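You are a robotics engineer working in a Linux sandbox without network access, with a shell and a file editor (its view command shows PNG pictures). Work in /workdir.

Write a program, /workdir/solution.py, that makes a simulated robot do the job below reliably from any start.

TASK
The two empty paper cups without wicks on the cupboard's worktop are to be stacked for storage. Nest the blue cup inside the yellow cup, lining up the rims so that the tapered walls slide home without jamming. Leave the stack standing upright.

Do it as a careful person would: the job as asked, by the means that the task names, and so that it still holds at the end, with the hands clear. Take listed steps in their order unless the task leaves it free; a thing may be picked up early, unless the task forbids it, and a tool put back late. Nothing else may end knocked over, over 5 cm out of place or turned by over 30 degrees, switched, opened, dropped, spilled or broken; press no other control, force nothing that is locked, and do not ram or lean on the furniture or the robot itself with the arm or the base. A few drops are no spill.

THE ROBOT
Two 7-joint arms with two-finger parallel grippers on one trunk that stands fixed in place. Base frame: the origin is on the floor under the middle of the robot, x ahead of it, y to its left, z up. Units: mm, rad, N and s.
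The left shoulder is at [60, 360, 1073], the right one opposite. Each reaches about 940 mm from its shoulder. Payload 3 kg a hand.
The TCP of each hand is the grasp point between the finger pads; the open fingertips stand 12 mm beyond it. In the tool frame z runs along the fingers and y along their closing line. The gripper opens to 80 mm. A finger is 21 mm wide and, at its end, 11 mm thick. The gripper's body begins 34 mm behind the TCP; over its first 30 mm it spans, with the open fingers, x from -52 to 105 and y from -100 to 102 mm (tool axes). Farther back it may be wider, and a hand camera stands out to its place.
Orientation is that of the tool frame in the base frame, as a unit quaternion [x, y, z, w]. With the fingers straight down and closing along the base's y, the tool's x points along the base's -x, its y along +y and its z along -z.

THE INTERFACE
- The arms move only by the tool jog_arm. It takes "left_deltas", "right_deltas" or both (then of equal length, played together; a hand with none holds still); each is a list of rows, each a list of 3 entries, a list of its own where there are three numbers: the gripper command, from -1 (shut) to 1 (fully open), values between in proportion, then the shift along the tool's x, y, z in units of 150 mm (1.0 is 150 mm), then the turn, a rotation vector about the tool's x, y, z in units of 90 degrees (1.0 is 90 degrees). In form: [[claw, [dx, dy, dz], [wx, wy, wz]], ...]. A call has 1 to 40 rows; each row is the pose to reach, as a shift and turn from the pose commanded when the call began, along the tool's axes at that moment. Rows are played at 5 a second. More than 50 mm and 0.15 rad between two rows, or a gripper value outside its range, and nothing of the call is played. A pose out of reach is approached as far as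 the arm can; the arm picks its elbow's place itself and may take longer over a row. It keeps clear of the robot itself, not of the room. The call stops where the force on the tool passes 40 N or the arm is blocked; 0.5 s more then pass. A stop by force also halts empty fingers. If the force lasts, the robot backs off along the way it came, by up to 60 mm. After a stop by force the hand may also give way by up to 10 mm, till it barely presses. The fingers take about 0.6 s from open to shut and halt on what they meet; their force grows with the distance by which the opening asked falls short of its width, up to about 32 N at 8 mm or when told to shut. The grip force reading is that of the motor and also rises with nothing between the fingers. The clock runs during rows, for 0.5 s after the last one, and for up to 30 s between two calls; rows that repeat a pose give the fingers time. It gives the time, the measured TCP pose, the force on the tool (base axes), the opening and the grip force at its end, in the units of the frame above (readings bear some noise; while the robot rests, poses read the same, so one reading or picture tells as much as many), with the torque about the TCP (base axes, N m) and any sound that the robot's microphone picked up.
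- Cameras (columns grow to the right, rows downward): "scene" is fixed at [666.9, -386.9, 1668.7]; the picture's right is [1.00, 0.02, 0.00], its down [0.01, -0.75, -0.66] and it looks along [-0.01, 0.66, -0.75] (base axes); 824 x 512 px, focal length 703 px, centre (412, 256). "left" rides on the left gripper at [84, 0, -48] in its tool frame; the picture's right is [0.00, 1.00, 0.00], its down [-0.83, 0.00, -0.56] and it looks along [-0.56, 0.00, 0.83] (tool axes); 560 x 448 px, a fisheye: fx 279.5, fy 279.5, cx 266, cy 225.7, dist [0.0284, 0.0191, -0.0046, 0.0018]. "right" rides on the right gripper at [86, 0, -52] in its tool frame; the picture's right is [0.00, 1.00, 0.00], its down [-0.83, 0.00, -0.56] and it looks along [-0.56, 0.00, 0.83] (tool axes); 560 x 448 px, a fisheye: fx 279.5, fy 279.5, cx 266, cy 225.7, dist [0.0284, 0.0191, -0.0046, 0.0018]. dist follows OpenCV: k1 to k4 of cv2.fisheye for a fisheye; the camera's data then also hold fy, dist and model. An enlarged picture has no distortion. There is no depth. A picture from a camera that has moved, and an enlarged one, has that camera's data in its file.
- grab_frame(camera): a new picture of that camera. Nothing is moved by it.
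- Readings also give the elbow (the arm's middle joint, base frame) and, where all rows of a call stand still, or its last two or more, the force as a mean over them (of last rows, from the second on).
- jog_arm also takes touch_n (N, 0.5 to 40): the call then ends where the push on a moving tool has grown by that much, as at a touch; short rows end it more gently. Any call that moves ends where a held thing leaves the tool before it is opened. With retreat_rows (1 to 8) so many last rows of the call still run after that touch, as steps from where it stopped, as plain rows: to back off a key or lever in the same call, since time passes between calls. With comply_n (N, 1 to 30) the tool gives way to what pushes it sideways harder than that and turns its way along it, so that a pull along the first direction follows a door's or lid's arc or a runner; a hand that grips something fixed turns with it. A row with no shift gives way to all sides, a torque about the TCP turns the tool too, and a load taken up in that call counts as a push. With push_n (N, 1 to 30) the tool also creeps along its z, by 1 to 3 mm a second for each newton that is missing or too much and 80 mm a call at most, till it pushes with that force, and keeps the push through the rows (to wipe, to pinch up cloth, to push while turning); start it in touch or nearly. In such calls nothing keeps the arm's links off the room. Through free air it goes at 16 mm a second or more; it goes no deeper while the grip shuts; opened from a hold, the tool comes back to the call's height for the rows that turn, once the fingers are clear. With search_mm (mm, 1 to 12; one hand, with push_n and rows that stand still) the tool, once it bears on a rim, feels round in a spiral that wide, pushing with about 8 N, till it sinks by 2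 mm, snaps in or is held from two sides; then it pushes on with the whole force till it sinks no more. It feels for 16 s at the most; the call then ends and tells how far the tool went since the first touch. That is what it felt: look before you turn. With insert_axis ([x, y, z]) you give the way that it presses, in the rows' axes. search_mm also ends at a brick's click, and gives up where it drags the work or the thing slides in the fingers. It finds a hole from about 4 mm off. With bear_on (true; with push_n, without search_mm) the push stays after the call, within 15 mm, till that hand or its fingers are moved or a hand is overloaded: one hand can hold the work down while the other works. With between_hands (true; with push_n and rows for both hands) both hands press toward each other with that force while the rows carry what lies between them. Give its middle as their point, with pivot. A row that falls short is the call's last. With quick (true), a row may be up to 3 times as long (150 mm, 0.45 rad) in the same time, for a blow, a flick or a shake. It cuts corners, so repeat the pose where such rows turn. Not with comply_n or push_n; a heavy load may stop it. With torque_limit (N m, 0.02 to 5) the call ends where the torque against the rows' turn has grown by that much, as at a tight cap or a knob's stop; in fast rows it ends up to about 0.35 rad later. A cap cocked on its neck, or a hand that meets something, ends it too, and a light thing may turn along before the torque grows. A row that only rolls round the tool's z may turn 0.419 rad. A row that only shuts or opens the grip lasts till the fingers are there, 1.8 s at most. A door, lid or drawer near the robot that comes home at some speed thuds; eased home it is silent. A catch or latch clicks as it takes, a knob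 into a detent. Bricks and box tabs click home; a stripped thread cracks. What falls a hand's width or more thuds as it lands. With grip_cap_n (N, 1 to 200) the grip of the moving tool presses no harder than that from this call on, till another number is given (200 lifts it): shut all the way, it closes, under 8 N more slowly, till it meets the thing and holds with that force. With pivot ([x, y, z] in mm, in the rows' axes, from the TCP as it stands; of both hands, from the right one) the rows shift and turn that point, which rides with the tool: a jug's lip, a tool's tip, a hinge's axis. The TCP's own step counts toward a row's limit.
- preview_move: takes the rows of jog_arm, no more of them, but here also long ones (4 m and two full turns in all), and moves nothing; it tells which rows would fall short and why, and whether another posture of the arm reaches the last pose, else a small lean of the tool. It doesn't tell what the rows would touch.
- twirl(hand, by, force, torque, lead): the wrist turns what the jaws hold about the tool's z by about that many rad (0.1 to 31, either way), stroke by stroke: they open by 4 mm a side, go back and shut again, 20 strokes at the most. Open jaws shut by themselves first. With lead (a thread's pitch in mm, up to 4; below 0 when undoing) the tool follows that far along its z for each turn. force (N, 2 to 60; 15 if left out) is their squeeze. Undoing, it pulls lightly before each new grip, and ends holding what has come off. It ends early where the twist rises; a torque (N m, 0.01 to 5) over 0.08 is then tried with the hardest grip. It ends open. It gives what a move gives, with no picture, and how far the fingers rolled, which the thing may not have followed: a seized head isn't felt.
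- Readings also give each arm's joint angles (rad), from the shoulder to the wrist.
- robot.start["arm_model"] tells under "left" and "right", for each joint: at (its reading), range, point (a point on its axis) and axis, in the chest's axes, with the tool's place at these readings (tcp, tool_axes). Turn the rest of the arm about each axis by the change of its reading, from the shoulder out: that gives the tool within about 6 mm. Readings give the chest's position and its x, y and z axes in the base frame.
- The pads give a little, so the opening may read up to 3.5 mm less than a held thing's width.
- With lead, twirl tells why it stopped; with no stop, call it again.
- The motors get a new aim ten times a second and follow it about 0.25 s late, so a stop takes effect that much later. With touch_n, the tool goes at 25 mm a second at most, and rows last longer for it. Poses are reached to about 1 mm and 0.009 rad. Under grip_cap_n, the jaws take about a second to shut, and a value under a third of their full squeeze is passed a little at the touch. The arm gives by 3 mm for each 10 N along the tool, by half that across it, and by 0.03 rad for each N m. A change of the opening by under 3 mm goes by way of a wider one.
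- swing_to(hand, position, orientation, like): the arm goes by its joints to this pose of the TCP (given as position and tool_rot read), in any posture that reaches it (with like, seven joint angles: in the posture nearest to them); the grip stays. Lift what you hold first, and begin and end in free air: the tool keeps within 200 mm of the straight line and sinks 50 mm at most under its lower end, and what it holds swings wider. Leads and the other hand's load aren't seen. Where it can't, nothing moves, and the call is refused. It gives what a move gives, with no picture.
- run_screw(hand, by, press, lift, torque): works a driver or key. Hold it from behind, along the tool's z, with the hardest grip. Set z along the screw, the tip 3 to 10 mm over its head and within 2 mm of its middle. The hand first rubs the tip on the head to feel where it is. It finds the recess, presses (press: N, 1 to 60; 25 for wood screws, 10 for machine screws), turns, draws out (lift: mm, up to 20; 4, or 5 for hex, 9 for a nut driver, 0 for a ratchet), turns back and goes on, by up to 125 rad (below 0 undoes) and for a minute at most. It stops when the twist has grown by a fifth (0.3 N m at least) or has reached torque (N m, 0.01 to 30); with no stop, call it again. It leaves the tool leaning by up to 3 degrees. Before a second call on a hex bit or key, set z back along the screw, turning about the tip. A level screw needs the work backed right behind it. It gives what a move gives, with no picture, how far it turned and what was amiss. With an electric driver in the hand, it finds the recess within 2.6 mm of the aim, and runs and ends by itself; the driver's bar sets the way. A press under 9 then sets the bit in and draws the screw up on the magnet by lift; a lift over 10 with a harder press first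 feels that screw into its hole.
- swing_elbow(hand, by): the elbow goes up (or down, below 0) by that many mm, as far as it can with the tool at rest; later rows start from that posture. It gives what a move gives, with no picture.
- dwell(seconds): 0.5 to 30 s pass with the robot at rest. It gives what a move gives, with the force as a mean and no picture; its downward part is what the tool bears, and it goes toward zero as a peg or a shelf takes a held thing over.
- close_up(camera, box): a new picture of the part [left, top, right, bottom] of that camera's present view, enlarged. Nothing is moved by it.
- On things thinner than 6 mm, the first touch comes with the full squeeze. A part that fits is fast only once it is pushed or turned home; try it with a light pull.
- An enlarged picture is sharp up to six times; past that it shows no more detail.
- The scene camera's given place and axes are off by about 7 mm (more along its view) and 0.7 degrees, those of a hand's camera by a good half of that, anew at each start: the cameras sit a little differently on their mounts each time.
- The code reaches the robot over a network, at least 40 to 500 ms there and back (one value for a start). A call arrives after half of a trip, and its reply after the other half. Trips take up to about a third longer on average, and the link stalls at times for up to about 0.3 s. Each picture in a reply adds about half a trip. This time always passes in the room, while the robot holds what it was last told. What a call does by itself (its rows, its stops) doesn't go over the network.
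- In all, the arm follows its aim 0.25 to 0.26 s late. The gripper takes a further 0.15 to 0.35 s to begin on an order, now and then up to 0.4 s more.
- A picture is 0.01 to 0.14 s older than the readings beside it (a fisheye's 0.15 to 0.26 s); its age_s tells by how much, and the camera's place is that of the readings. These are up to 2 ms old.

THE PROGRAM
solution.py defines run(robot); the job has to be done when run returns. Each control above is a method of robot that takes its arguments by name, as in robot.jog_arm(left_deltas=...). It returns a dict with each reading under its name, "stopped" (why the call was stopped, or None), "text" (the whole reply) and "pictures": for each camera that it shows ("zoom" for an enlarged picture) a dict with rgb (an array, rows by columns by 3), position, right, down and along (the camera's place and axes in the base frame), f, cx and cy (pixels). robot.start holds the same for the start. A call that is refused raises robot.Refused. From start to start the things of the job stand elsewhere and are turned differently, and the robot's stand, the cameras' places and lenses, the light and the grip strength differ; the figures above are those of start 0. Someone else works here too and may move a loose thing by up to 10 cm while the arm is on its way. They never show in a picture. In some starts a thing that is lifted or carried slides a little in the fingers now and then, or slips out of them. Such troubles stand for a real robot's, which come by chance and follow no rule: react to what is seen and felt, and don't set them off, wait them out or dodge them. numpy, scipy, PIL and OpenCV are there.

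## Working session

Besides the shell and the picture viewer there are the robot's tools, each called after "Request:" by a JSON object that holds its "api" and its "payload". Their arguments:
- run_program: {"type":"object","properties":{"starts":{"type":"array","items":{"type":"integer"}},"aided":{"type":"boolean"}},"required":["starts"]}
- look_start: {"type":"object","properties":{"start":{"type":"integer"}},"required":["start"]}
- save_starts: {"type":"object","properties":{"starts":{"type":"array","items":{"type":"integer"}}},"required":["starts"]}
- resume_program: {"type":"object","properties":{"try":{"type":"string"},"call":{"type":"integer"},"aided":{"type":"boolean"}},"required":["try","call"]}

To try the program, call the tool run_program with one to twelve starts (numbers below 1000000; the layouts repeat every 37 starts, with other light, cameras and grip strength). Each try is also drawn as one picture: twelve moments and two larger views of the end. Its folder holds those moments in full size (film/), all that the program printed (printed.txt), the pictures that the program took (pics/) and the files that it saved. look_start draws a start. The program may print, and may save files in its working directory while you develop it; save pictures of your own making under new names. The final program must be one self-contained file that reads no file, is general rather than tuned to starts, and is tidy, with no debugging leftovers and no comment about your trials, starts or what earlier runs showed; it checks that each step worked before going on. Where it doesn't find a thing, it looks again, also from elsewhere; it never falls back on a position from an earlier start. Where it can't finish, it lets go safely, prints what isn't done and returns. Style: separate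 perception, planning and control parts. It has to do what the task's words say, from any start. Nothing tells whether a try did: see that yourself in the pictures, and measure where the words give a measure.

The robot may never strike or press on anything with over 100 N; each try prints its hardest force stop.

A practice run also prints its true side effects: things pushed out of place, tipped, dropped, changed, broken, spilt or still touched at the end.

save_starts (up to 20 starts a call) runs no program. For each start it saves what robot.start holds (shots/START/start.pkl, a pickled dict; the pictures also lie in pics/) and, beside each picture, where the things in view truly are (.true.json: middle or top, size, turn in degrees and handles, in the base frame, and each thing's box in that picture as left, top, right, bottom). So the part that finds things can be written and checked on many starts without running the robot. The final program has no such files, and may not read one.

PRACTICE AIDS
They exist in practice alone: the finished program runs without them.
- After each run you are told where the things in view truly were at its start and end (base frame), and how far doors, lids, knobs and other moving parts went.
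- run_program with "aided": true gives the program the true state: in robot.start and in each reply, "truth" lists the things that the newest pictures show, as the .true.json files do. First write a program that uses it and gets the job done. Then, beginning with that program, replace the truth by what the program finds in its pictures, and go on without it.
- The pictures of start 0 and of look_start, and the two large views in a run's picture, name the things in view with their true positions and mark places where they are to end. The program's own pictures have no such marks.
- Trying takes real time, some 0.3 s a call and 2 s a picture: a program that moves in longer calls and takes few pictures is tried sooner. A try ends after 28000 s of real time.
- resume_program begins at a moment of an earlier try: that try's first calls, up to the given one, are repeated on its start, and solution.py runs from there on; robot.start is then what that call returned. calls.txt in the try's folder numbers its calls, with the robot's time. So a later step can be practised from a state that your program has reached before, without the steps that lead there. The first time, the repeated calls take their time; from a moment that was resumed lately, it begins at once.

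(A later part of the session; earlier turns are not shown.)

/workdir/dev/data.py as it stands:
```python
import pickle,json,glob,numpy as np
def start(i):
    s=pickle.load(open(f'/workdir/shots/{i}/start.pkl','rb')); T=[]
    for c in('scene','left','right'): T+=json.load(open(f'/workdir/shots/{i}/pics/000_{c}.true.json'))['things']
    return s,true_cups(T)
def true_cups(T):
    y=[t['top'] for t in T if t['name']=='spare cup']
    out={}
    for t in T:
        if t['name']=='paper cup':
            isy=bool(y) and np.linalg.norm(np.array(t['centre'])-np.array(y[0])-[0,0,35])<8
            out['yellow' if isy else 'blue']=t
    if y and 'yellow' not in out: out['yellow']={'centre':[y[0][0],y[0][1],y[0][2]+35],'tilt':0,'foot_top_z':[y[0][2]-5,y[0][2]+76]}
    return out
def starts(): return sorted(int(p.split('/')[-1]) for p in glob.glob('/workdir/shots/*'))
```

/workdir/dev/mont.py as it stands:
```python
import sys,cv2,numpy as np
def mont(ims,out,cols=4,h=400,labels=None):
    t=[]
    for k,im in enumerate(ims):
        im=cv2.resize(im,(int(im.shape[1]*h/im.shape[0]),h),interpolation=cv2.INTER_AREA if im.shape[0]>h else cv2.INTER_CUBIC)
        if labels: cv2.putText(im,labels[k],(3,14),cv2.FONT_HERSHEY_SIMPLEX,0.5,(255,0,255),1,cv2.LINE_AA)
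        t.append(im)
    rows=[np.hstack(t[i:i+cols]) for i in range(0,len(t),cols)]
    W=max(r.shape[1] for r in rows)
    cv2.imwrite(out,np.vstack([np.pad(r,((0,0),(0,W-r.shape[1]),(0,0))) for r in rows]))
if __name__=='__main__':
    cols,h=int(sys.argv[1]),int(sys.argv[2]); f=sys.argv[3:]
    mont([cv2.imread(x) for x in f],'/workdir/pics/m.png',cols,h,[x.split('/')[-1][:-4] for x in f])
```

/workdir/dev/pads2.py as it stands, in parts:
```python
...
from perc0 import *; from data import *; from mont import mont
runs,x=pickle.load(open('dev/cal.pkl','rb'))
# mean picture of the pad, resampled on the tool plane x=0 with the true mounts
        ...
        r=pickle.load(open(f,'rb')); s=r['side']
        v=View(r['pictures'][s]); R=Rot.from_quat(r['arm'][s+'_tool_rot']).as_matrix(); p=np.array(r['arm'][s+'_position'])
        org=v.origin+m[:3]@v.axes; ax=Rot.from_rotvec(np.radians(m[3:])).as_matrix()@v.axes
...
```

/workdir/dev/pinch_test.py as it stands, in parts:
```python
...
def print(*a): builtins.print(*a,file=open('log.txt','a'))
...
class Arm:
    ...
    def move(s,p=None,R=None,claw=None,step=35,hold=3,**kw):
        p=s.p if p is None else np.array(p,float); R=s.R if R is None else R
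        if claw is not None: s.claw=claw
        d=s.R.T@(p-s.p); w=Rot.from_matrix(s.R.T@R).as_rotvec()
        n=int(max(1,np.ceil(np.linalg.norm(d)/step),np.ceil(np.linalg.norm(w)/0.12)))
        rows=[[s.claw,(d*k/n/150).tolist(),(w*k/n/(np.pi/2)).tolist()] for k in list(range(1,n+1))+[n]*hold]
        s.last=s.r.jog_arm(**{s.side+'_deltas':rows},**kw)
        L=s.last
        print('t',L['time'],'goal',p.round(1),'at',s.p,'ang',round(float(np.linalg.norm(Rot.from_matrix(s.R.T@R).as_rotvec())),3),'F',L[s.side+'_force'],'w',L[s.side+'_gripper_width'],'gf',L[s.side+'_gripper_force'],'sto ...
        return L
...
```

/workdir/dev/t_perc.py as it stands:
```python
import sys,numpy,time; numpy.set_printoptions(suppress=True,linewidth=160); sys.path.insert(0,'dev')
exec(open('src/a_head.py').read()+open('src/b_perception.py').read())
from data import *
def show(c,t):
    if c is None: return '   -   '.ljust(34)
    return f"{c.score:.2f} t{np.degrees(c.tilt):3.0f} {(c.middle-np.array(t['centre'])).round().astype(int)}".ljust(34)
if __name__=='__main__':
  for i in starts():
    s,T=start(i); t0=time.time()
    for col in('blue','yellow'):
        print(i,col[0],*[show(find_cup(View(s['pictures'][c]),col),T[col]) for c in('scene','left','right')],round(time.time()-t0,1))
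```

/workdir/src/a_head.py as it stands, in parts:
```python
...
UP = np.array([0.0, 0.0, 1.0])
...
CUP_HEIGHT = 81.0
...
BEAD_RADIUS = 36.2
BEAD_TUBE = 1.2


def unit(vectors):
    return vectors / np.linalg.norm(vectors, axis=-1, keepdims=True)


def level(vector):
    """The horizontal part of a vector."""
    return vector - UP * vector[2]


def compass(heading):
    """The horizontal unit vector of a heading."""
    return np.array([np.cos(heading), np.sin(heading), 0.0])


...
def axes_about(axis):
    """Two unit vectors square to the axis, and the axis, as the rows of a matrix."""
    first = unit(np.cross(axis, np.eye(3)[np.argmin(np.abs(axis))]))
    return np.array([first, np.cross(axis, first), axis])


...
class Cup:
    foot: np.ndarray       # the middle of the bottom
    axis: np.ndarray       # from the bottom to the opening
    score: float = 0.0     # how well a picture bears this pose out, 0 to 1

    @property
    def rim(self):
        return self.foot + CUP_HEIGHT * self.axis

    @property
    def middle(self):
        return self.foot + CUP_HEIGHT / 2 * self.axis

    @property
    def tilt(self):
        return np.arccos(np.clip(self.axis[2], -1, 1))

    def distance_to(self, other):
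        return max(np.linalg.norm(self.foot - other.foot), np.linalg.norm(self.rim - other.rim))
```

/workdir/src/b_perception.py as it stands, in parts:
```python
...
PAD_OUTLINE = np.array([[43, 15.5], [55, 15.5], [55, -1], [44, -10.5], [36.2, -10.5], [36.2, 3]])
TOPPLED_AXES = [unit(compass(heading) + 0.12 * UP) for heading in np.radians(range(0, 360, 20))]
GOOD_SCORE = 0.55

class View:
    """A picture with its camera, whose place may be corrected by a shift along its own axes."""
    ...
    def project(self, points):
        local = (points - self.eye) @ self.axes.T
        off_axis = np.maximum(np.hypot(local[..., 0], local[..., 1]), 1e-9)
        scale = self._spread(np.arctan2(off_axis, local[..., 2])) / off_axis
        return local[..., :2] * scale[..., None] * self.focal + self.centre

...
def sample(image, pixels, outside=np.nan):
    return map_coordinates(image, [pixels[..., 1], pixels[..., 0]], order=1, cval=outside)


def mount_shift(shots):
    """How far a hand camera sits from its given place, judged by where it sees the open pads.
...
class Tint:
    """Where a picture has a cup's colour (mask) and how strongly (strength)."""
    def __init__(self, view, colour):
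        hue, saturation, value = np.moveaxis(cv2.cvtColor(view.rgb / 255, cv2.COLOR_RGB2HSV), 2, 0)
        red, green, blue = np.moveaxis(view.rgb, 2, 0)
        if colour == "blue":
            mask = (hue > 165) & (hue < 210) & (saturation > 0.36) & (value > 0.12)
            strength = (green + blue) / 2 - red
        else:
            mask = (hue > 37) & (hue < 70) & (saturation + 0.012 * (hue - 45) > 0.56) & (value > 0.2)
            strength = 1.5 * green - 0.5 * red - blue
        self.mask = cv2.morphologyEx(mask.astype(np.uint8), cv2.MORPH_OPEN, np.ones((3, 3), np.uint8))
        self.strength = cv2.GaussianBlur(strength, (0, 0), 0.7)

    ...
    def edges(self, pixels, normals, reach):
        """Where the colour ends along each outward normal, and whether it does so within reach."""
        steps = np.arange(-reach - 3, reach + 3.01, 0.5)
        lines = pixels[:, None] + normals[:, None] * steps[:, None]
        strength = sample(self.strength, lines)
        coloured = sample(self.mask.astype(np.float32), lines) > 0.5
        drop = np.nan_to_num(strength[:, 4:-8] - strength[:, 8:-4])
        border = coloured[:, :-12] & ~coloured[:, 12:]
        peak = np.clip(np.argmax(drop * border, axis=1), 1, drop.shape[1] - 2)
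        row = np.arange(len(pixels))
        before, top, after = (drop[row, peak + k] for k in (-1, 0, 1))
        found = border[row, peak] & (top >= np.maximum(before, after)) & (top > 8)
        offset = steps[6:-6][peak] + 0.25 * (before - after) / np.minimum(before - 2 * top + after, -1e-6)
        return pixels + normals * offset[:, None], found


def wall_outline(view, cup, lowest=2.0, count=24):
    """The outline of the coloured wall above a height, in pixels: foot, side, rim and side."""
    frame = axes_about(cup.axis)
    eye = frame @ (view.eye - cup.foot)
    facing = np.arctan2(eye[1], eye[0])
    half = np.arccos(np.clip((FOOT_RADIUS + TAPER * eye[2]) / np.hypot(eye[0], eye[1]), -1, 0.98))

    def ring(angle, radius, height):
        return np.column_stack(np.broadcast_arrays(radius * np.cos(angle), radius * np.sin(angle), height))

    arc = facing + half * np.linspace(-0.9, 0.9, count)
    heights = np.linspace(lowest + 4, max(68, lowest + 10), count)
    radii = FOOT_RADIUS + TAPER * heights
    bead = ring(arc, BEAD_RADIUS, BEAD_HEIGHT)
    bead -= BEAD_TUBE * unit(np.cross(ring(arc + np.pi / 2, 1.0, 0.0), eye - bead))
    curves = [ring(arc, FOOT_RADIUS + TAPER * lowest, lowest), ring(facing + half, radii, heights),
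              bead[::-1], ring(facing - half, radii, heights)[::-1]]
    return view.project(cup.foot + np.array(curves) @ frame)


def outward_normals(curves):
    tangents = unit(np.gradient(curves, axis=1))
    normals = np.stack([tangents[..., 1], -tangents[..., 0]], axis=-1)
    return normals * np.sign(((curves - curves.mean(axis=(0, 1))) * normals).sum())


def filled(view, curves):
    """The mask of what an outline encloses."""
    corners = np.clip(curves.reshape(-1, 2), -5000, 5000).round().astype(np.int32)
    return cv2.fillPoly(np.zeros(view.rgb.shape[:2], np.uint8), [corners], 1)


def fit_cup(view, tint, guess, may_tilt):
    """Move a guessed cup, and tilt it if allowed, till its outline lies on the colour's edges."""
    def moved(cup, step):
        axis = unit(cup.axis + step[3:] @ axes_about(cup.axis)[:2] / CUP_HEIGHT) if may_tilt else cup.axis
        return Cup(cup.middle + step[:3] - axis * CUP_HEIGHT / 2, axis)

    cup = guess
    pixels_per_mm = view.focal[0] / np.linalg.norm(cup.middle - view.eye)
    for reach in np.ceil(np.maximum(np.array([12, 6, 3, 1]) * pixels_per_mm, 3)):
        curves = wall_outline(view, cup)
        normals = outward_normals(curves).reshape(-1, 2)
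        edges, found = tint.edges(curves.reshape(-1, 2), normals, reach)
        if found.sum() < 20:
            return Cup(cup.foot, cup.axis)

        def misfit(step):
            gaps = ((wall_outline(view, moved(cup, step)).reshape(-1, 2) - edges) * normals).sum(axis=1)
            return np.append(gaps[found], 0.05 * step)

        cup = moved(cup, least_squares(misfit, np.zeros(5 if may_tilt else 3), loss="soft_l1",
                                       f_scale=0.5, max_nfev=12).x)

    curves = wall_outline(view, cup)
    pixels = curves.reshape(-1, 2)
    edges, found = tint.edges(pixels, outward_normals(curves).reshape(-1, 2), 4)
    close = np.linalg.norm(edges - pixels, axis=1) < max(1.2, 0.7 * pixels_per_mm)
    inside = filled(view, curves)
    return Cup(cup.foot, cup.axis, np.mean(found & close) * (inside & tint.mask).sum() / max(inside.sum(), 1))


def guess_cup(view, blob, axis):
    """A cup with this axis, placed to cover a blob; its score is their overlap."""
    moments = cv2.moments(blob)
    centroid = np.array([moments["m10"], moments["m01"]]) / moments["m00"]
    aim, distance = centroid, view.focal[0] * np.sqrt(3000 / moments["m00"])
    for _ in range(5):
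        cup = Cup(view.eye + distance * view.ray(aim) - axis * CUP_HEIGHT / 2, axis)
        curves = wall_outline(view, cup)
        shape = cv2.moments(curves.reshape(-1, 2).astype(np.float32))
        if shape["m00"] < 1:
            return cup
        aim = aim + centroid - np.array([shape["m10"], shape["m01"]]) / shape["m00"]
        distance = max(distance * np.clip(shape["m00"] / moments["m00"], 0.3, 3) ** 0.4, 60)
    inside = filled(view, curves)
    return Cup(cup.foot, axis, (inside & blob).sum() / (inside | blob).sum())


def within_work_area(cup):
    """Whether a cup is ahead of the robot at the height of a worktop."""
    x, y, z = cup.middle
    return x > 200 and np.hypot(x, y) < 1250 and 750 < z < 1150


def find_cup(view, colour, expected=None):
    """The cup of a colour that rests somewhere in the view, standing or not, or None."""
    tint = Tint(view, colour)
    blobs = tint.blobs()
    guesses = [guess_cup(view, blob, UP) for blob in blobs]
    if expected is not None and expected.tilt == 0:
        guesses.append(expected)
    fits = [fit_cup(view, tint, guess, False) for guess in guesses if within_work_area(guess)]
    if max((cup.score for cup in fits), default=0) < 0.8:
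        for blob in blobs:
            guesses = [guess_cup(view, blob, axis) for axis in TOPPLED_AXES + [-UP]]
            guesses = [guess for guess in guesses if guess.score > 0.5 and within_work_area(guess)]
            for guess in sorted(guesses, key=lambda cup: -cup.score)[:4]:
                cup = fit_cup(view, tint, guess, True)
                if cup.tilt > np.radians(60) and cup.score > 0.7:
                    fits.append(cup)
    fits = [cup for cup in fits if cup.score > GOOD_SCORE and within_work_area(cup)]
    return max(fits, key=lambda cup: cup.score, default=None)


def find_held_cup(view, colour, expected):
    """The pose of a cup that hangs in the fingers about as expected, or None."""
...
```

```bash
cd /workdir; sed -i 's/bead -= BEAD_TUBE/bead += BEAD_TUBE/' src/b_perception.py; python3 dev/t_perc.py
```

```text
0 b    -                               0.60 t  0 [ 13 -11 -29]               -                               2.0
0 y 0.67 t  0 [-6  5  4]               0.74 t  0 [ 15  -9 -25]            0.67 t  0 [  7   3 -15]            5.8
1 b 0.76 t  0 [ -5  24 -19]               -                               0.74 t  0 [ 2 11 -7]               2.3
1 y 0.70 t  0 [ -4   9 -11]            0.81 t  0 [ -1 -15  -6]            0.58 t  0 [-7 -3  2]               4.2
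2 b    -                               0.75 t  0 [ 15  -5 -18]            0.70 t  0 [  6   8 -12]            2.3
2 y 0.71 t  0 [  0 -15  -8]            0.71 t  0 [  6  -6 -10]               -                               4.5
3 b 0.56 t  0 [  2  27 -23]            0.55 t  0 [ 10 -13 -27]            0.67 t  0 [ 15  12 -16]            2.7
3 y 0.67 t  0 [  5  16 -12]            0.69 t  0 [ -1 -10 -10]            0.68 t  0 [ 6  4 -8]               6.5
4 b 0.60 t  0 [  1   7 -12]            0.66 t  0 [ 13   2 -14]            0.70 t  0 [ 22   4 -21]            3.9
4 y    -                               0.79 t  0 [  1   0 -10]            0.56 t  0 [ 3 -9 -7]               6.5
5 b    -                               0.61 t  0 [ 10  -9 -11]            0.71 t  0 [11  4 -7]               2.5
5 y 0.59 t  0 [-25   6 -14]            0.73 t  0 [ 2 -9 -3]               0.68 t  0 [ 2 -3  2]               6.5
6 b 0.73 t  0 [  8 -13  -8]            0.60 t  0 [ 10 -10 -23]            0.75 t  0 [ 13  -1 -19]            3.4
6 y    -                                  -                                  -                               7.0
7 b 0.73 t  0 [ -5 -11 -13]            0.66 t  0 [  0  -3 -15]            0.73 t  0 [-1  4 -5]               3.2
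7 y 0.82 t  0 [ -5 -14 -14]            0.79 t  0 [ -4  -5 -11]            0.72 t  0 [-2  0 -4]               5.9
8 b 0.72 t  0 [ -2 -20 -12]            0.64 t  0 [ 2  0 -7]               0.63 t  0 [ 22  24 -29]            2.7
8 y 0.81 t  0 [ -3 -21  -6]            0.77 t  0 [-4 -2 -3]               0.78 t  0 [  2   2 -10]            5.0
9 b 0.79 t  0 [  5  12 -15]            0.56 t  0 [  7  -2 -15]            0.78 t  0 [15  8 -8]               3.0
9 y 0.76 t  0 [ 2  2 -5]               0.78 t  0 [  2  -8 -10]            0.67 t  0 [ 9 -2 -4]               6.5
10 b    -                               0.66 t  0 [  7 -18 -19]            0.56 t  0 [ 2  2 -9]               1.9
10 y 0.63 t  0 [-10  -9  -3]            0.72 t  0 [  0 -10 -10]               -                               3.5
11 b    -                               0.74 t  0 [ 14 -13 -20]            0.69 t  0 [10  5 -7]               2.9
11 y 0.82 t  0 [ -1 -11 -10]            0.75 t  0 [  7  -5 -13]            0.77 t  0 [4 5 1]                  5.5
12 b 0.70 t  0 [-7  9 -6]               0.71 t  0 [  4 -10  -7]               -                               2.2
12 y 0.77 t  0 [-1  8  0]                  -                               0.65 t  0 [ 0 -7 -8]               4.5
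13 b 0.73 t  0 [ -6  -7 -15]               -                               0.67 t  0 [-6  6 -7]               2.4
13 y 0.77 t  0 [-3 -8 -7]               0.82 t  0 [ 8 -8 -4]                  -                               3.9
14 b 0.77 t  0 [ 3  8 -8]               0.68 t  0 [ 13  -4 -19]               -                               3.4
14 y 0.76 t  0 [ 2  1 -2]               0.77 t  0 [  3  -7 -12]            0.77 t  0 [ 3  8 -5]               7.7
15 b 0.63 t  0 [ -5   6 -10]               -                               0.61 t  0 [ 2 13 -6]               1.6
15 y 0.66 t  0 [-3  4 -9]               0.73 t  0 [  3  -5 -11]            0.74 t  0 [ 2  7 -1]               5.3
16 b    -                               0.73 t  0 [  4 -12 -13]            0.64 t  0 [ 6  2 -7]               2.0
16 y 0.67 t  0 [ 3  8 -5]                  -                                  -                               3.0
17 b    -                               0.62 t  0 [  7  -3 -11]            0.77 t  0 [ 0 16 -6]               2.0
17 y 0.78 t  0 [ 1 -3 -8]               0.78 t  0 [ 3 -8 -7]               0.65 t  0 [-5  3  0]               5.8
18 b 0.58 t  0 [ 5 -6 -4]               0.72 t  0 [  9  -8 -10]            0.71 t  0 [ 5 11 -7]               2.7
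18 y 0.60 t  0 [  1 -13   3]            0.75 t  0 [ 1 -6 -5]               0.69 t  0 [-3  4 -2]               6.5
19 b    -                               0.65 t  0 [ 19 -10 -20]            0.67 t  0 [ 18   6 -22]            1.9
19 y 0.67 t  0 [ -9 -10 -16]            0.75 t  0 [  6  -7 -12]            0.64 t  0 [  4  -1 -10]            5.4
```

```bash
cd /workdir; cat > dev/t_show.py <<'E'
import sys; sys.path.insert(0,'dev')
from t_perc import *
from mont import mont
def crop(v,col,t,size=44,z=5):
    tint=Tint(v,col); c=fit_cup(v,tint,Cup(np.array(t['centre'])-[0,0,40.],UP),False)
    cur=wall_outline(v,c); P=cur.reshape(-1,2); E,g=tint.edges(P,outward_normals(cur).reshape(-1,2),4)
    o=(v.project(c.middle)-size).round().astype(int)
    M=np.float32([[z,0,-o[0]*z],[0,z,-o[1]*z]])
    im=cv2.warpAffine(v.rgb.astype(np.uint8)[...,::-1].copy(),M,(2*size*z,2*size*z),flags=cv2.INTER_CUBIC)
    m=cv2.warpAffine(tint.mask,M,(2*size*z,2*size*z),flags=cv2.INTER_NEAREST); cv2.drawContours(im,cv2.findContours(m,1,1)[0],-1,(0,0,0),1)
    for p,e,k in zip(P,E,g):
        cv2.circle(im,tuple(((p-o)*z).round().astype(int)),1,(0,0,255) if k else (255,0,255),-1)
        if k: cv2.circle(im,tuple(((e-o)*z).round().astype(int)),1,(0,255,0),-1)
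    return im,f'{c.score:.2f}'
ims=[];L=[]
for i,col,cam in [(0,'blue','scene'),(0,'blue','left'),(3,'blue','left'),(4,'yellow','scene'),(6,'yellow','scene'),(6,'yellow','left'),(6,'yellow','right'),(19,'blue','scene')]:
    s,T=start(i); im,l=crop(View(s['pictures'][cam]),col,T[col]); ims.append(im); L.append(f'{i} {cam} {l}')
mont(ims,'pics/m.png',4,440,L)
E
python3 dev/t_show.py
```

```text
(no output)
```

View /workdir/pics/m.png

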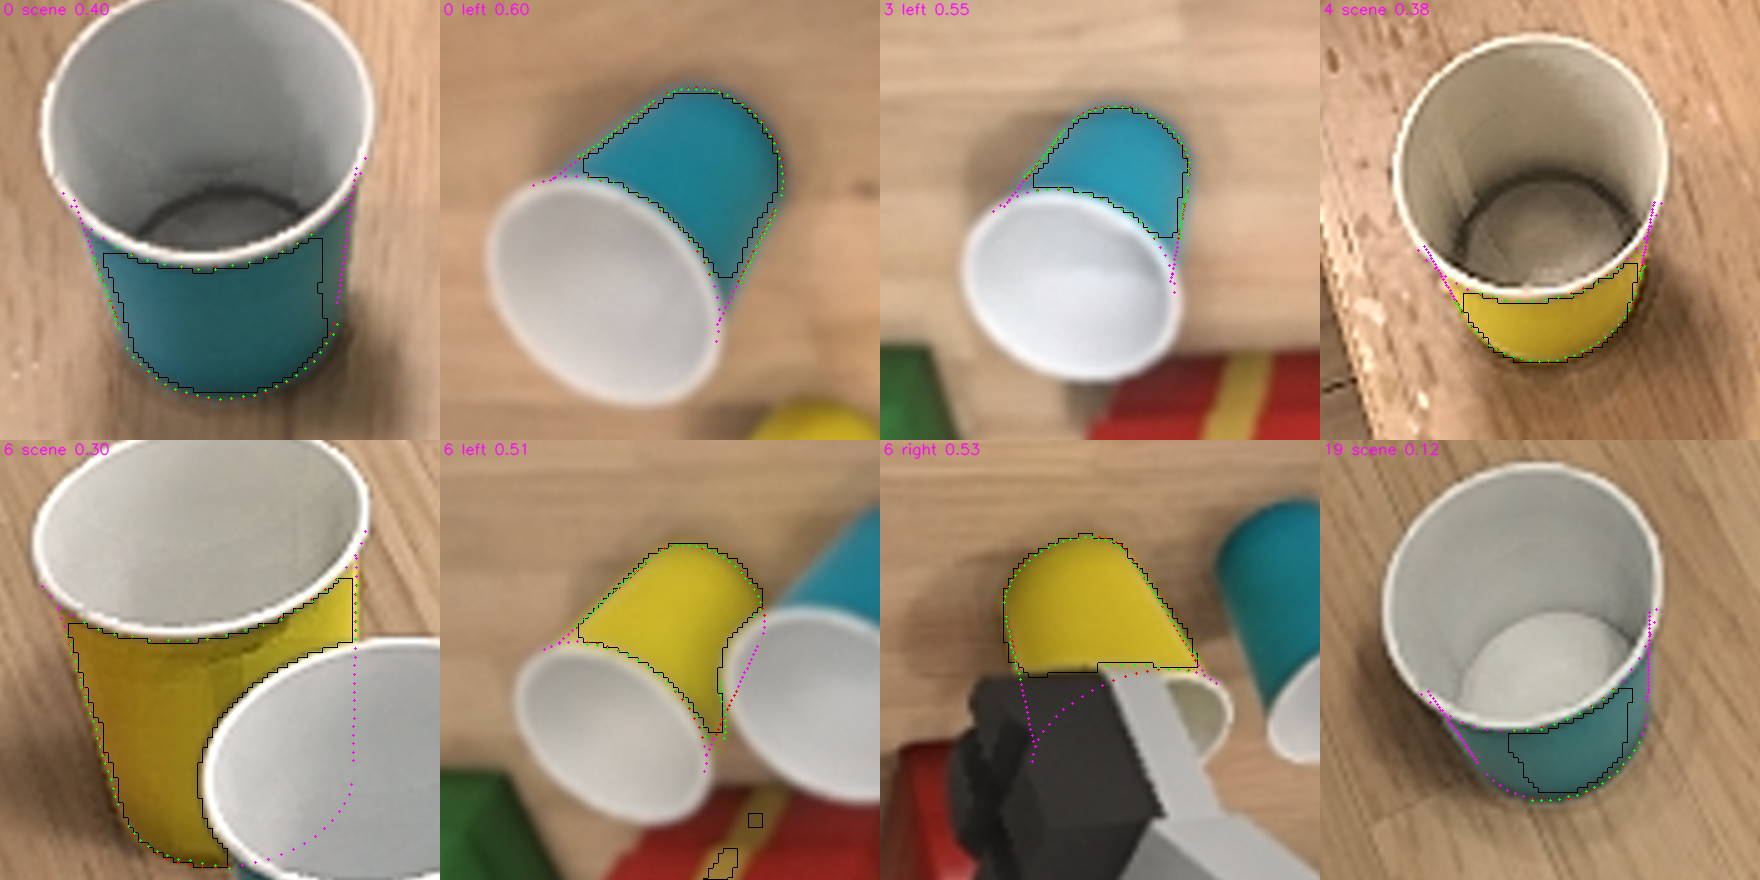

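```bash
cd /workdir; python3 - <<'E'
s=open('src/b_perception.py').read()
s=s.replace("mask = (hue > 165) & (hue < 210) & (saturation > 0.36) & (value > 0.12)","mask = (hue > 150) & (hue < 210) & (saturation > 0.24) & (value > 0.12)")
s=s.replace("""        return pixels + normals * offset[:, None], found
""","""        return pixels + normals * (offset + COLOUR_FRINGE)[:, None], found
""")
s=s.replace("GOOD_SCORE = 0.55","COLOUR_FRINGE = 0.3    # px by which a colour ends short of the true edge\nGOOD_SCORE = 0.5")
old=s[s.index("    curves = wall_outline(view, cup)\n    pixels = curves.reshape(-1, 2)"):s.index("def guess_cup")]
new='''    return Cup(cup.foot, cup.axis, agreement(view, tint, wall_outline(view, cup), 0.7 * pixels_per_mm))


'''
s=s.replace(old,new)
s=s.replace("def fit_cup(",'''def agreement(view, tint, curves, tolerance):
    """The share of an outline that lies on the colour's edge, times the share of it that is filled."""
    inside = filled(view, curves)
    pixels, normals = curves.reshape(-1, 2), outward_normals(curves).reshape(-1, 2)
    edges, found = tint.edges(pixels, normals, 4)
    matched = found & (np.linalg.norm(edges - pixels, axis=1) < max(1.2, tolerance))
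    too_thin = sample(inside, pixels - 5 * normals, outside=1) < 0.5
    lengths = np.linalg.norm(np.gradient(curves, axis=1), axis=2).ravel() * ~too_thin
    return lengths[matched].sum() / max(lengths.sum(), 40) * (inside & tint.mask).sum() / max(inside.sum(), 1)


def fit_cup(''')
open('src/b_perception.py','w').write(s)
E
python3 dev/t_perc.py
```

```text
0 b 0.77 t  0 [-7 -1 10]               0.82 t  0 [  9  -6 -21]            0.73 t  0 [ 1 -1 -8]               0.4
0 y 0.87 t  0 [-6 -2 17]               0.87 t  0 [  9  -4 -18]            0.84 t  0 [ 1 -2 -6]               0.8
1 b 0.89 t  0 [-3  9 -7]               0.80 t  0 [-1 -7 -2]               0.85 t  0 [-4  2  0]               0.3
1 y 0.90 t  0 [-1  3 -1]               0.88 t  0 [-3 -6  2]               0.84 t  0 [-11  -4  11]            0.6
2 b 0.64 t  0 [ -3 -33 -52]            0.90 t  0 [ 5 -2 -8]               0.89 t  0 [-3 -1 -1]               0.4
2 y 0.83 t  0 [ 3 -4  4]               0.85 t  0 [ 1  0 -3]               0.69 t  0 [-9 -7 14]               0.9
3 b 0.84 t  0 [  6  18 -11]            0.81 t  0 [  3  -8 -14]            0.85 t  0 [ 5  5 -5]               0.3
3 y 0.85 t  0 [ 9 11 -2]               0.85 t  0 [-6 -3  0]               0.84 t  0 [-1  0  3]               0.6
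4 b 0.81 t  0 [-7 -8  8]               0.85 t  0 [ 6  3 -8]               0.84 t  0 [  9  -7 -10]            0.3
4 y 0.74 t  0 [-10 -10  27]            0.81 t  0 [ 1  5 -5]               0.83 t  0 [ -2 -11   4]            1.2
5 b 0.79 t  0 [-19   6  -7]            0.83 t  0 [ 3 -6 -1]               0.86 t  0 [ 2 -2  2]               0.4
5 y 0.82 t  0 [-19   2  -2]            0.89 t  0 [-2 -2  6]               0.86 t  0 [-3 -5 11]               0.7
6 b 0.90 t  0 [10 -6  0]               0.83 t  0 [  4  -5 -13]            0.87 t  0 [  6  -7 -12]            0.2
6 y    -                               0.63 t  0 [  3  -7 -11]            0.53 t  0 [  5  -7 -11]            3.2
7 b 0.88 t  0 [-4 -5 -6]               0.88 t  0 [-6 -1 -6]               0.88 t  0 [-8 -3  3]               0.3
7 y 0.92 t  0 [-4 -4 -6]               0.90 t  0 [-9  1 -3]               0.88 t  0 [-9 -2  4]               0.6
8 b 0.90 t  0 [ -1 -14  -5]            0.84 t  0 [-7  2  3]               0.74 t  0 [ 13  17 -21]            1.1
8 y 0.91 t  0 [ -1 -10   1]            0.89 t  0 [-10   5   6]            0.90 t  0 [-5 -1 -2]               1.4
9 b 0.92 t  0 [ 4 -1 -5]               0.81 t  0 [ 1 -1 -7]               0.90 t  0 [ 6 -1  1]               0.3
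9 y 0.92 t  0 [ 3 -4  3]               0.89 t  0 [-1 -1 -3]               0.86 t  0 [ 3 -4  5]               0.7
10 b 0.72 t  0 [-6 -8  5]               0.84 t  0 [  2 -10  -9]            0.80 t  0 [-4  1  1]               1.3
10 y 0.84 t  0 [-2 -8 11]               0.87 t  0 [-3 -4 -2]               0.76 t  0 [-4  2 -1]               2.0
11 b 0.51 t  0 [-3 -4 -4]               0.88 t  0 [ 2 -4 -8]               0.88 t  0 [2 2 2]                  1.3
11 y 0.94 t  0 [-5 -2 -1]               0.89 t  0 [-3  0 -2]               0.90 t  0 [-3  0  9]               1.8
12 b 0.87 t  0 [ 2 12  4]               0.88 t  0 [ 5 -5 -2]               0.60 t  0 [-6 -6  8]               0.5
12 y 0.89 t  0 [ 6 13 10]                  -                               0.83 t  0 [-4 -4  1]               0.7
13 b 0.89 t  0 [  0 -13  -7]            0.75 t  0 [ 5 -3  0]               0.85 t  0 [-6  1 -1]               0.5
13 y 0.91 t  0 [  2 -12   0]            0.92 t  0 [ 3 -2  3]               0.82 t  0 [-8 -3  9]               0.7
14 b 0.91 t  0 [ 5 -2  1]               0.88 t  0 [  4  -2 -10]               -                               1.2
14 y 0.91 t  0 [ 4 -5  6]               0.89 t  0 [-4  1 -3]               0.90 t  0 [-4  7  2]               1.6
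15 b 0.84 t  0 [-1 -1  1]               0.75 t  0 [-1  0 -3]               0.83 t  0 [-1  8  1]               0.4
15 y 0.90 t  0 [-1 -1  1]               0.89 t  0 [-2  0 -2]               0.90 t  0 [-3  4  6]               0.7
16 b 0.61 t  0 [ 7 11  5]               0.91 t  0 [ 0 -6 -5]               0.85 t  0 [ 0 -1  2]               0.3
16 y 0.87 t  0 [12 13 11]                  -                               0.66 t  0 [ 0 -2  2]               1.2
17 b 0.80 t  0 [-1  6 -2]               0.80 t  0 [ 1 -1 -3]               0.90 t  0 [-4  8  1]               0.5
17 y 0.89 t  0 [2 9 3]                  0.88 t  0 [-4  0  1]               0.84 t  0 [-8  1  7]               0.8
18 b 0.86 t  0 [  2 -15   9]            0.89 t  0 [ 1 -4 -2]               0.87 t  0 [-2  5  0]               0.3
18 y 0.85 t  0 [  1 -20  16]            0.88 t  0 [-3 -1  2]               0.87 t  0 [-6  1  4]               0.7
19 b 0.63 t  0 [ 0 -2  1]               0.83 t  0 [  9  -4 -10]            0.82 t  0 [  7   0 -11]            0.4
19 y 0.87 t  0 [-1 -3 -1]               0.89 t  0 [ 1  1 -2]               0.85 t  0 [-2 -3  0]               1.0
```

```bash
cd /workdir; cat > dev/t_near.py <<'E'
import sys; sys.path.insert(0,'dev')
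from t_perc import *
runs,x=pickle.load(open('dev/cal.pkl','rb'))
E={}
for run in sorted(glob.glob('runs/00[68]_start*')+glob.glob('runs/01[23]_start*')):
    fs=sorted(glob.glob(run+'/v*.pkl')); shots=[]
    R=[pickle.load(open(f,'rb')) for f in fs]; s=R[0]['side']
    def shot(r): return (r['pictures'][s],np.array(r['arm'][s+'_position']),Rotation.from_quat(r['arm'][s+'_tool_rot']).as_matrix())
    n=int(run.split('start')[1])
    if R[0]['arm'][s+'_gripper_width']>78: shots.append(shot(R[0]))
    one=mount_shift(shots) if shots else None
    if n<20:
        st,_=start(n); shots.append((st['pictures'][s],np.array(st[s+'_position']),Rotation.from_quat(st[s+'_tool_rot']).as_matrix()))
    if not shots: continue
    t0=time.time(); sh=mount_shift(shots)
    print(run,sh.round(1),None if one is None else one.round(1),mount_shift(shots[-1:]).round(1),x[11+6*runs.index(run):][:3].round(1) if run in runs else '')
    for f,r in zip(fs,R):
        tag=f.split('_')[-1][:-4]
        if s not in r['pictures'] or tag not in('hover','near','around','over','lift'): continue
        v=View(r['pictures'][s],sh); T=true_cups(r['truth'])
        for col in T:
            if col=='yellow' and tag!='over' or col=='blue' and tag in('over','lift') and '013' not in run: continue
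            t=np.array(T[col]['centre'],float)
            if t[2]==950: t[2]=950.5
            c=find_cup(v,col) if t[2]<955 else find_held_cup(v,col,Cup(t-[3,3,38],unit(UP+[.05,0,0])))
            if c is None or np.abs(c.middle-t).max()>3 or c.score<0.8 or t[2]>955: print('   ',f[-13:],col,show(c,T[col]))
            if c is not None and np.abs(c.middle-t).max()<6: E.setdefault((tag,col),[]).append(np.r_[(c.middle-t),c.score])
for k,e in E.items(): print(k,len(e),np.mean(e,0).round(2),np.std(e,0).round(2))
E
python3 dev/t_near.py
```

```text
runs/006_start11 [ 0.8 -1.6  6.4] [ 0.8 -1.6  6.4] [ 0.8 -1.6  6.4] [ 0.7 -1.5  6.9]
runs/006_start12 [2.8 1.2 0. ] [2.8 1.2 0.4] [ 2.8  1.2 -0.4] [2.3 0.8 0.3]
    v01_hover.pkl blue 0.78 t  0 [-2  0  4]              
    /v06_over.pkl yellow 0.67 t  0 [-3  0  8]              
runs/006_start13 [-1.6  2.8  2.4] [-2.   2.4  2. ] [-1.6  2.8  2. ] [-1.7  2.1  2.5]
    v01_hover.pkl blue 0.62 t  0 [-1 -2  5]              
    /v06_over.pkl yellow 0.70 t  0 [-2 -2  8]              
runs/006_start14 [-4.  -0.4  0.4] [-4.  -0.4  0.4] [-4.   0.   0.8] [-2.9 -0.2  1.3]
    /v06_over.pkl yellow 0.59 t  0 [-2 -1  1]              
runs/006_start15 [-2.8  2.4  6. ] [-3.2  2.4  6. ] [-2.8  2.4  6. ] [-2.8  2.4  5.8]
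    v01_hover.pkl blue 0.72 t  0 [ 0  2 -1]              
    /v06_over.pkl yellow 0.70 t  0 [-1  1  2]              
runs/006_start16 [0.4 0.4 2. ] [0.4 0.4 2. ] [0.4 0.8 2.4] [1.  0.5 1.7]
    v01_hover.pkl blue 0.66 t  0 [ 1 -1 -1]              
    v03_hover.pkl blue 0.73 t  0 [ 1 -1  0]              
    /v08_over.pkl yellow 0.73 t  0 [ 0 -1  0]              
runs/006_start5 [ 1.6 -2.   1.6] [ 2.  -2.   1.2] [ 1.6 -2.   1.6] [ 1.1 -1.6  2.3]
    v01_hover.pkl blue 0.74 t  0 [-1 -1  1]              
    /v04_near.pkl blue 0.94 t  0 [173 211   0]           
    05_around.pkl blue 0.95 t  0 [173 211   1]           
runs/006_start7 [-1.6  6.4  0. ] [-1.6  6.4  0. ] [-2.   6.4  0. ] [-2.3  6.  -0. ]
runs/006_start8 [-2.8  2.   7.6] [-2.8  2.   7.6] [-2.4  2.   7.6] [-2.2  1.6  8.2]
    /v02_near.pkl blue    -                              
    /v08_over.pkl yellow 0.63 t  0 [0 1 2]                 
runs/006_start9 [-1.6  2.  -1.6] [-1.6  2.  -1.6] [-1.2  2.  -2. ] [-1.4  1.7 -1.4]
    v01_hover.pkl blue 0.57 t  0 [-1 -1  3]              
    /v02_near.pkl blue 0.70 t  0 [0 0 1]                 
    /v06_over.pkl yellow 0.71 t  0 [-2  0  5]              
runs/008_start17 [-1.2  2.4  5.6] [-1.2  2.   5.2] [-1.2  2.4  5.6] 
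runs/008_start18 [0.8 0.  2. ] [0.8 0.  2. ] [0.8 0.  2. ] 
    /v02_near.pkl blue 0.95 t  0 [185 101   0]           
    03_around.pkl blue 0.95 t  0 [185 101   0]           
runs/008_start19 [ 0.   0.4 -4. ] [ 0.   0.4 -4. ] [ 0.   0.4 -4. ] 
    v01_hover.pkl blue 0.62 t  0 [-1 -1  3]              
    /v02_near.pkl blue    -                              
    v03_hover.pkl blue 0.66 t  0 [-1 -1  3]              
    /v08_over.pkl yellow 0.74 t  0 [-3  0  6]              
runs/008_start5 [ 1.6 -2.   1.6] [ 2.  -2.   1.2] [ 1.6 -2.   1.6] 
    v01_hover.pkl blue 0.75 t  0 [-1 -1  1]              
    /v06_over.pkl yellow 0.72 t  0 [-1  0  3]              
runs/008_start7 [-2.   6.4 -0.4] [-2.   6.4 -0.4] [-2.   6.4  0. ] 
    /v06_over.pkl yellow 0.87 t  0 [-2  1  4]              
runs/012_start37 [ 0.   0.  -4.8] [ 0.   0.  -4.8] [ 0.   0.  -4.8] 
    /v06_over.pkl yellow 0.74 t  0 [-2  1  3]              
runs/012_start38 [ 2.  -2.  -4.8] [ 2.  -2.  -4.8] [ 2.  -2.  -4.8] 
runs/012_start40 [ 4.8 -4.   0.4] [ 4.8 -4.   0.4] [ 4.8 -4.   0.4] 
runs/012_start42 [ 1.2  2.8 -5.6] [ 1.2  2.8 -5.6] [ 1.2  2.8 -5.6] 
    v01_hover.pkl blue 0.66 t  0 [ 1 -1 -1]              
    /v06_over.pkl yellow 0.63 t  0 [ 0 -1  2]              
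runs/012_start44 [-1.2  4.   0. ] [-1.2  4.   0. ] [-1.2  4.   0. ] 
    /v02_near.pkl blue    -                              
    /v08_over.pkl yellow 0.88 t  0 [-3  0  5]              
runs/012_start47 [-0.4 -2.  -1.2] [-0.4 -2.  -1.2] [-0.4 -2.  -1.2] 
    v01_hover.pkl blue 0.76 t  0 [-3  1  5]              
    /v06_over.pkl yellow 0.85 t  0 [-4  0  9]              
runs/012_start50 [ 0.8 -0.4  2.8] [ 0.8 -0.4  2.8] [ 0.8 -0.4  2.8] 
    v01_hover.pkl blue 0.78 t  0 [-1 -2  5]              
    /v06_over.pkl yellow 0.78 t  0 [-2 -2  9]              
runs/012_start7 [-2.   6.4  0. ] [-2.   6.8  0. ] [-2.   6.4  0. ] 
    /v06_over.pkl yellow 0.88 t  0 [-2  0  4]              
runs/013_start7 [-2.   6.4  0. ] None [-2.   6.4  0. ] 
    /v04_lift.pkl blue 0.96 t  2 [ 0  0 -1]              
    /v09_lift.pkl blue 0.97 t  1 [-1  0 -1]              
('hover', 'blue') 30 [-0.91 -0.3   0.78  0.83] [0.87 0.81 1.7  0.12]
('near', 'blue') 23 [-0.66 -0.26  0.34  0.91] [0.62 0.52 0.78 0.06]
('around', 'blue') 23 [-0.57 -0.2   0.13  0.94] [0.58 0.49 0.51 0.03]
('over', 'yellow') 17 [-1.48  0.14  2.16  0.78] [0.93 0.86 1.47 0.11]
('lift', 'blue') 2 [-0.36 -0.04 -0.76  0.96] [0.38 0.19 0.19 0.01]
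```

```bash
cd /workdir; python3 - <<'E'
s=open('src/b_perception.py').read()
old=s[s.index("def agreement("):s.index("def guess_cup")]
new='''def agreement(view, tint, curves, tolerance):
    """The share of an outline that lies on the colour's edge, times the share of it that is filled."""
    inside = filled(view, curves)
    pixels, normals = curves.reshape(-1, 2), outward_normals(curves).reshape(-1, 2)
    edges, found = tint.edges(pixels, normals, 4)
    matched = found & (np.linalg.norm(edges - pixels, axis=1) < max(1.2, tolerance))
    too_thin = sample(inside, pixels - 5 * normals, outside=1) < 0.5
    lengths = np.linalg.norm(np.gradient(curves, axis=1), axis=2).ravel() * ~too_thin
    in_picture = np.isfinite(sample(tint.strength, pixels))
    expected = max(lengths[in_picture].sum(), 0.7 * lengths.sum(), 40)
    return lengths[matched].sum() / expected * (inside & tint.mask).sum() / max(inside.sum(), 1)


def fit_cup(view, tint, guess, ties, lowest=2.0):
    """Shift and tilt a guessed cup till its outline lies on the colour's edges.

    The ties tell how firmly the guess is kept along x, y and z and in its two tilts.
    """
    sideways = axes_about(guess.axis)[:2]

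    def placed(change):
        axis = unit(guess.axis + change[3:] @ sideways / CUP_HEIGHT)
        return Cup(guess.middle + change[:3] - axis * CUP_HEIGHT / 2, axis)

    def misfit(change, edges, normals, found):
        gaps = (wall_outline(view, placed(change), lowest).reshape(-1, 2) - edges) * normals
        return gaps.sum(axis=1)[found]

    change = np.zeros(5)
    pixels_per_mm = view.focal[0] / np.linalg.norm(guess.middle - view.eye)
    for reach in np.ceil(np.maximum(np.array([12, 6, 3, 1]) * pixels_per_mm, 3)):
        curves = wall_outline(view, placed(change), lowest)
        normals = outward_normals(curves).reshape(-1, 2)
        edges, found = tint.edges(curves.reshape(-1, 2), normals, reach)
        if found.sum() < 15:
            return Cup(guess.foot, guess.axis)
        change = least_squares(
            lambda trial: np.append(soften(misfit(trial, edges, normals, found)), ties * trial),
            change, method="lm", max_nfev=60).x
    cup = placed(change)
    cup.score = agreement(view, tint, wall_outline(view, cup, lowest), 0.7 * pixels_per_mm)
    return cup


'''
new=new.replace("def fit_cup(",'''def soften(gaps):
    """Gaps whose squares grow only linearly beyond half a pixel, so that stray edges weigh little."""
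    return gaps / (1 + (2 * gaps) ** 2) ** 0.25


def fit_cup(''')
s=s.replace(old,new)
s=s.replace("GOOD_SCORE = 0.5","""GOOD_SCORE = 0.5
FREE = np.full(5, 0.02)
UPRIGHT = np.array([0.02, 0.02, 0.02, 100, 100])
ON_WORKTOP = np.array([0.02, 0.02, 3, 100, 100])
CENTRED = np.array([0.3, 0.3, 0.02, 100, 100])""")
s=s[:s.index("def find_cup(")]+'''def find_cup(view, colour, expected=None, worktop=None):
    """The cup of a colour that rests somewhere in the view, standing or not, or None."""
    tint = Tint(view, colour)
    blobs = tint.blobs()
    guesses = [guess_cup(view, blob, UP) for blob in blobs]
    if expected is not None and expected.upright:
        guesses.append(Cup(expected.foot, UP))
    fits = [fit_cup(view, tint, guess, UPRIGHT) for guess in guesses if within_work_area(guess)]
    if max((cup.score for cup in fits), default=0) < 0.75:
        for blob in blobs:
            guesses = [guess_cup(view, blob, axis) for axis in TOPPLED_AXES]
            guesses = [guess for guess in guesses if guess.score > 0.5 and within_work_area(guess)]
            for guess in sorted(guesses, key=lambda cup: -cup.score)[:4]:
                cup = fit_cup(view, tint, guess, FREE)
                if cup.tilt > np.radians(60) and cup.score > 0.7:
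                    fits.append(cup)
    fits = [cup for cup in fits if cup.score > GOOD_SCORE and within_work_area(cup)]
    cup = max(fits, key=lambda cup: cup.score, default=None)
    if cup is not None and cup.upright and worktop is not None and abs(cup.foot[2] - worktop) < 15:
        standing = fit_cup(view, tint, Cup(level(cup.foot) + worktop * UP, UP), ON_WORKTOP)
        return standing if standing.score > GOOD_SCORE else cup
    return cup


def find_held_cup(view, colour, expected):
    """The pose of a cup that hangs in the fingers about as expected, or None."""
    tint = Tint(view, colour)
    cup = fit_cup(view, tint, expected, FREE)
    if cup.score < 0.8:
        guesses = [cup] + [guess_cup(view, blob, expected.axis) for blob in tint.blobs(1)]
        fits = [fit_cup(view, tint, fit_cup(view, tint, guess, FREE), FREE) for guess in guesses]
        cup = max(fits + [cup], key=lambda cup: cup.score)
    return cup if cup.score > GOOD_SCORE and np.linalg.norm(cup.rim - expected.rim) < 35 else None


def find_inner_cup(view, colour, outer):
    """The cup of a colour that stands in another one, from the band of it that shows, or None."""
    tint = Tint(view, colour)
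    cup = Cup(outer.foot + UP * sum(NESTED_RISE) / 2, UP)
    for _ in range(2):
        hidden = CUP_HEIGHT - (cup.foot - outer.foot)[2]
        cup = fit_cup(view, tint, cup, CENTRED, lowest=np.clip(hidden, 2, 62))
    return cup if cup.score > GOOD_SCORE and np.linalg.norm(level(cup.foot - outer.foot)) < 20 else None

'''
s=s.replace("TOPPLED_AXES = [unit(compass(heading) + 0.12 * UP) for heading in np.radians(range(0, 360, 20))]","TOPPLED_AXES = [unit(compass(heading) + 0.12 * UP) for heading in np.radians(range(0, 360, 20))] + [-UP]")
open('src/b_perception.py','w').write(s)
s=open('src/a_head.py').read()
s=s.replace("BEAD_TUBE = 1.2\n","BEAD_TUBE = 1.2\nNESTED_RISE = (24.0, 36.0)   # how much higher a cup that is home stands than the one around it\n")
s=s.replace('''    def distance_to''','''    @property
    def upright(self):
        return self.tilt < np.radians(20)

    def distance_to''')
open('src/a_head.py','w').write(s)
E
python3 dev/t_perc.py | awk '{print}' | cut -c1-120 | head -40
python3 - <<'E'
import json,numpy as np,glob
for i in range(20):
    T=[]
    for c in('scene','left','right'): T+=json.load(open(f'/workdir/shots/{i}/pics/000_{c}.true.json'))['things']
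    b={tuple(t['centre'][:2]):t['yaw'] for t in T if t['name']=='gift box'}
    card=[t['yaw'] for t in T if t['name']=='index card']
    print(i,b,card[:1],{tuple(t['centre'][:2]) for t in T if t['name']=='paper cup'})
E
```

```text
0 b 0.79 t  0 [-7  0  9]               0.82 t  0 [  9  -6 -21]            0.73 t  0 [ 2 -1 -8]               0.5
0 y 0.87 t  0 [-7 -2 17]               0.87 t  0 [  9  -4 -18]            0.84 t  0 [ 1 -2 -6]               1.4
1 b 0.89 t  0 [-3  9 -7]               0.80 t  0 [-1 -7 -2]               0.86 t  0 [-4  2  0]               0.3
1 y 0.90 t  0 [-1  3 -1]               0.92 t  0 [-3 -6  2]               0.85 t  0 [-11  -4  11]            0.7
2 b 0.81 t  0 [ -3 -34 -53]            0.90 t  0 [ 5 -2 -8]               0.89 t  0 [-3 -1 -1]               0.4
2 y 0.84 t  0 [ 3 -5  3]               0.85 t  0 [ 1  0 -3]               0.68 t  0 [-9 -6 14]               0.9
3 b 0.84 t  0 [  6  19 -12]            0.82 t  0 [  3  -9 -14]            0.85 t  0 [ 6  5 -5]               0.5
3 y 0.83 t  0 [ 9 11 -2]               0.84 t  0 [-6 -4  0]               0.84 t  0 [-1  0  3]               1.4
4 b 0.83 t  0 [-6 -6  6]               0.85 t  0 [ 6  3 -8]               0.84 t  0 [ 10  -7 -11]            0.4
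4 y 0.76 t  0 [-9 -9 24]               0.94 t  0 [ 1  5 -5]               0.83 t  0 [ -2 -11   4]            1.0
5 b 0.80 t  0 [-19   6  -7]            0.84 t  0 [ 3 -6 -1]               0.87 t  0 [ 2 -2  2]               0.5
5 y 0.79 t  0 [-19   2  -2]            0.89 t  0 [-2 -2  6]               0.86 t  0 [-3 -5 11]               1.0
6 b 0.90 t  0 [10 -7  0]               0.83 t  0 [  5  -6 -13]            0.87 t  0 [  6  -7 -12]            0.4
6 y    -                               0.63 t  0 [  3  -7 -11]            0.53 t  0 [  4  -8 -10]            5.4
7 b 0.88 t  0 [-4 -5 -6]               0.88 t  0 [-6 -1 -6]               0.88 t  0 [-8 -3  3]               0.4
7 y 0.92 t  0 [-4 -4 -6]               0.90 t  0 [-9  1 -4]               0.88 t  0 [-9 -2  4]               1.0
8 b 0.90 t  0 [ -1 -14  -5]            0.84 t  0 [-7  2  3]               0.68 t  0 [ 14  17 -22]            1.8
8 y 0.91 t  0 [ -1 -10   2]            0.89 t  0 [-10   5   6]            0.90 t  0 [-5 -1 -2]               2.2
9 b 0.92 t  0 [ 4 -1 -5]               0.81 t  0 [ 1 -1 -7]               0.90 t  0 [ 6 -1  1]               0.3
9 y 0.92 t  0 [ 3 -4  3]               0.89 t  0 [-1 -1 -3]               0.86 t  0 [ 3 -4  5]               0.7
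10 b 0.75 t  0 [-7 -9  2]               0.84 t  0 [  2 -11 -10]            0.80 t  0 [-4  1  1]               0.4
10 y 0.84 t  0 [-2 -8 10]               0.87 t  0 [-3 -4 -2]               0.76 t  0 [-4  2 -1]               0.8
11 b 0.51 t  0 [-2 -8 -7]               0.88 t  0 [ 2 -4 -8]               0.88 t  0 [3 2 2]                  1.8
11 y 0.94 t  0 [-5 -2 -1]               0.89 t  0 [-3  0 -2]               0.90 t  0 [-3  0  9]               2.4
12 b 0.87 t  0 [ 2 12  4]               0.88 t  0 [ 5 -5 -2]               0.60 t  0 [-6 -5  8]               0.4
12 y 0.90 t  0 [ 6 13 10]                  -                               0.83 t  0 [-4 -4  1]               0.7
13 b 0.89 t  0 [  0 -13  -7]            0.75 t  0 [ 5 -3 -1]               0.85 t  0 [-6  1 -1]               1.1
13 y 0.92 t  0 [  1 -12   0]            0.92 t  0 [ 3 -2  3]               0.82 t  0 [-8 -3  9]               1.6
14 b 0.91 t  0 [ 5 -2  1]               0.88 t  0 [  5  -2 -10]               -                               2.2
14 y 0.91 t  0 [ 4 -5  6]               0.89 t  0 [-4  1 -3]               0.90 t  0 [-4  7  2]               2.8
15 b 0.84 t  0 [-1 -1  1]               0.75 t  0 [-1  0 -4]               0.83 t  0 [-1  8  1]               0.3
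15 y 0.90 t  0 [-1 -1  1]               0.89 t  0 [-2  0 -2]               0.90 t  0 [-3  4  6]               0.7
16 b 0.63 t  0 [ 4 10 -5]               0.92 t  0 [ 0 -6 -6]               0.85 t  0 [ 0 -1  2]               0.4
16 y 0.87 t  0 [12 13 11]                  -                               0.67 t  0 [ 1 -3  1]               1.3
17 b 0.80 t  0 [-1  6 -3]               0.80 t  0 [ 1 -1 -3]               0.90 t  0 [-4  8  0]               0.5
17 y 0.89 t  0 [2 9 3]                  0.88 t  0 [-4  0  1]               0.85 t  0 [-8  1  7]               1.1
18 b 0.86 t  0 [  2 -15   8]            0.89 t  0 [ 1 -4 -2]               0.87 t  0 [-2  5  0]               0.5
18 y 0.85 t  0 [  1 -19  15]            0.88 t  0 [-3 -1  2]               0.88 t  0 [-6  1  4]               1.3
19 b 0.64 t  0 [-2 -4 -6]               0.83 t  0 [  9  -4 -10]            0.82 t  0 [  8   1 -12]            0.5
19 y 0.87 t  0 [-1 -4 -2]               0.89 t  0 [ 0  1 -2]               0.86 t  0 [-2 -3  0]               1.5
0 {} [-91.0] {(607.0, 55.0), (730.0, 68.0)}
1 {} [-91.0] {(631.0, -202.0), (747.0, 161.0)}
2 {} [-91.0] {(709.0, -126.0), (871.0, 85.0)}
3 {} [-91.0] {(668.0, -149.0), (740.0, -5.0)}
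4 {} [-91.0] {(871.0, 167.0), (589.0, -171.0)}
5 {} [-91.0] {(629.0, -74.0), (738.0, 124.0)}
6 {} [-93.0] {(752.0, 121.0)}
7 {} [-91.0] {(777.0, 34.0), (801.0, 216.0)}
8 {} [] {(789.0, 60.0), (725.0, -158.0)}
9 {} [-92.0] {(756.0, 298.0), (652.0, -12.0)}
10 {} [] {(555.0, -400.0), (433.0, -359.0)}
11 {} [-91.0] {(813.0, -153.0)}
12 {} [] {(439.0, -346.0), (514.0, -542.0)}
13 {(950.0, -196.0): -89.0} [-93.0] {(571.0, 113.0), (665.0, -81.0)}
14 {} [-91.0] {(745.0, -200.0), (813.0, 53.0)}
15 {} [-91.0] {(725.0, -156.0), (614.0, -96.0)}
16 {} [-136.0] {(410.0, -571.0), (589.0, -373.0)}
17 {} [-91.0] {(689.0, -187.0), (710.0, 121.0)}
18 {} [-91.0] {(641.0, 100.0), (826.0, 201.0)}
19 {(562.0, -647.0): -134.0} [-136.0] {(539.0, -461.0), (712.0, -323.0)}
```

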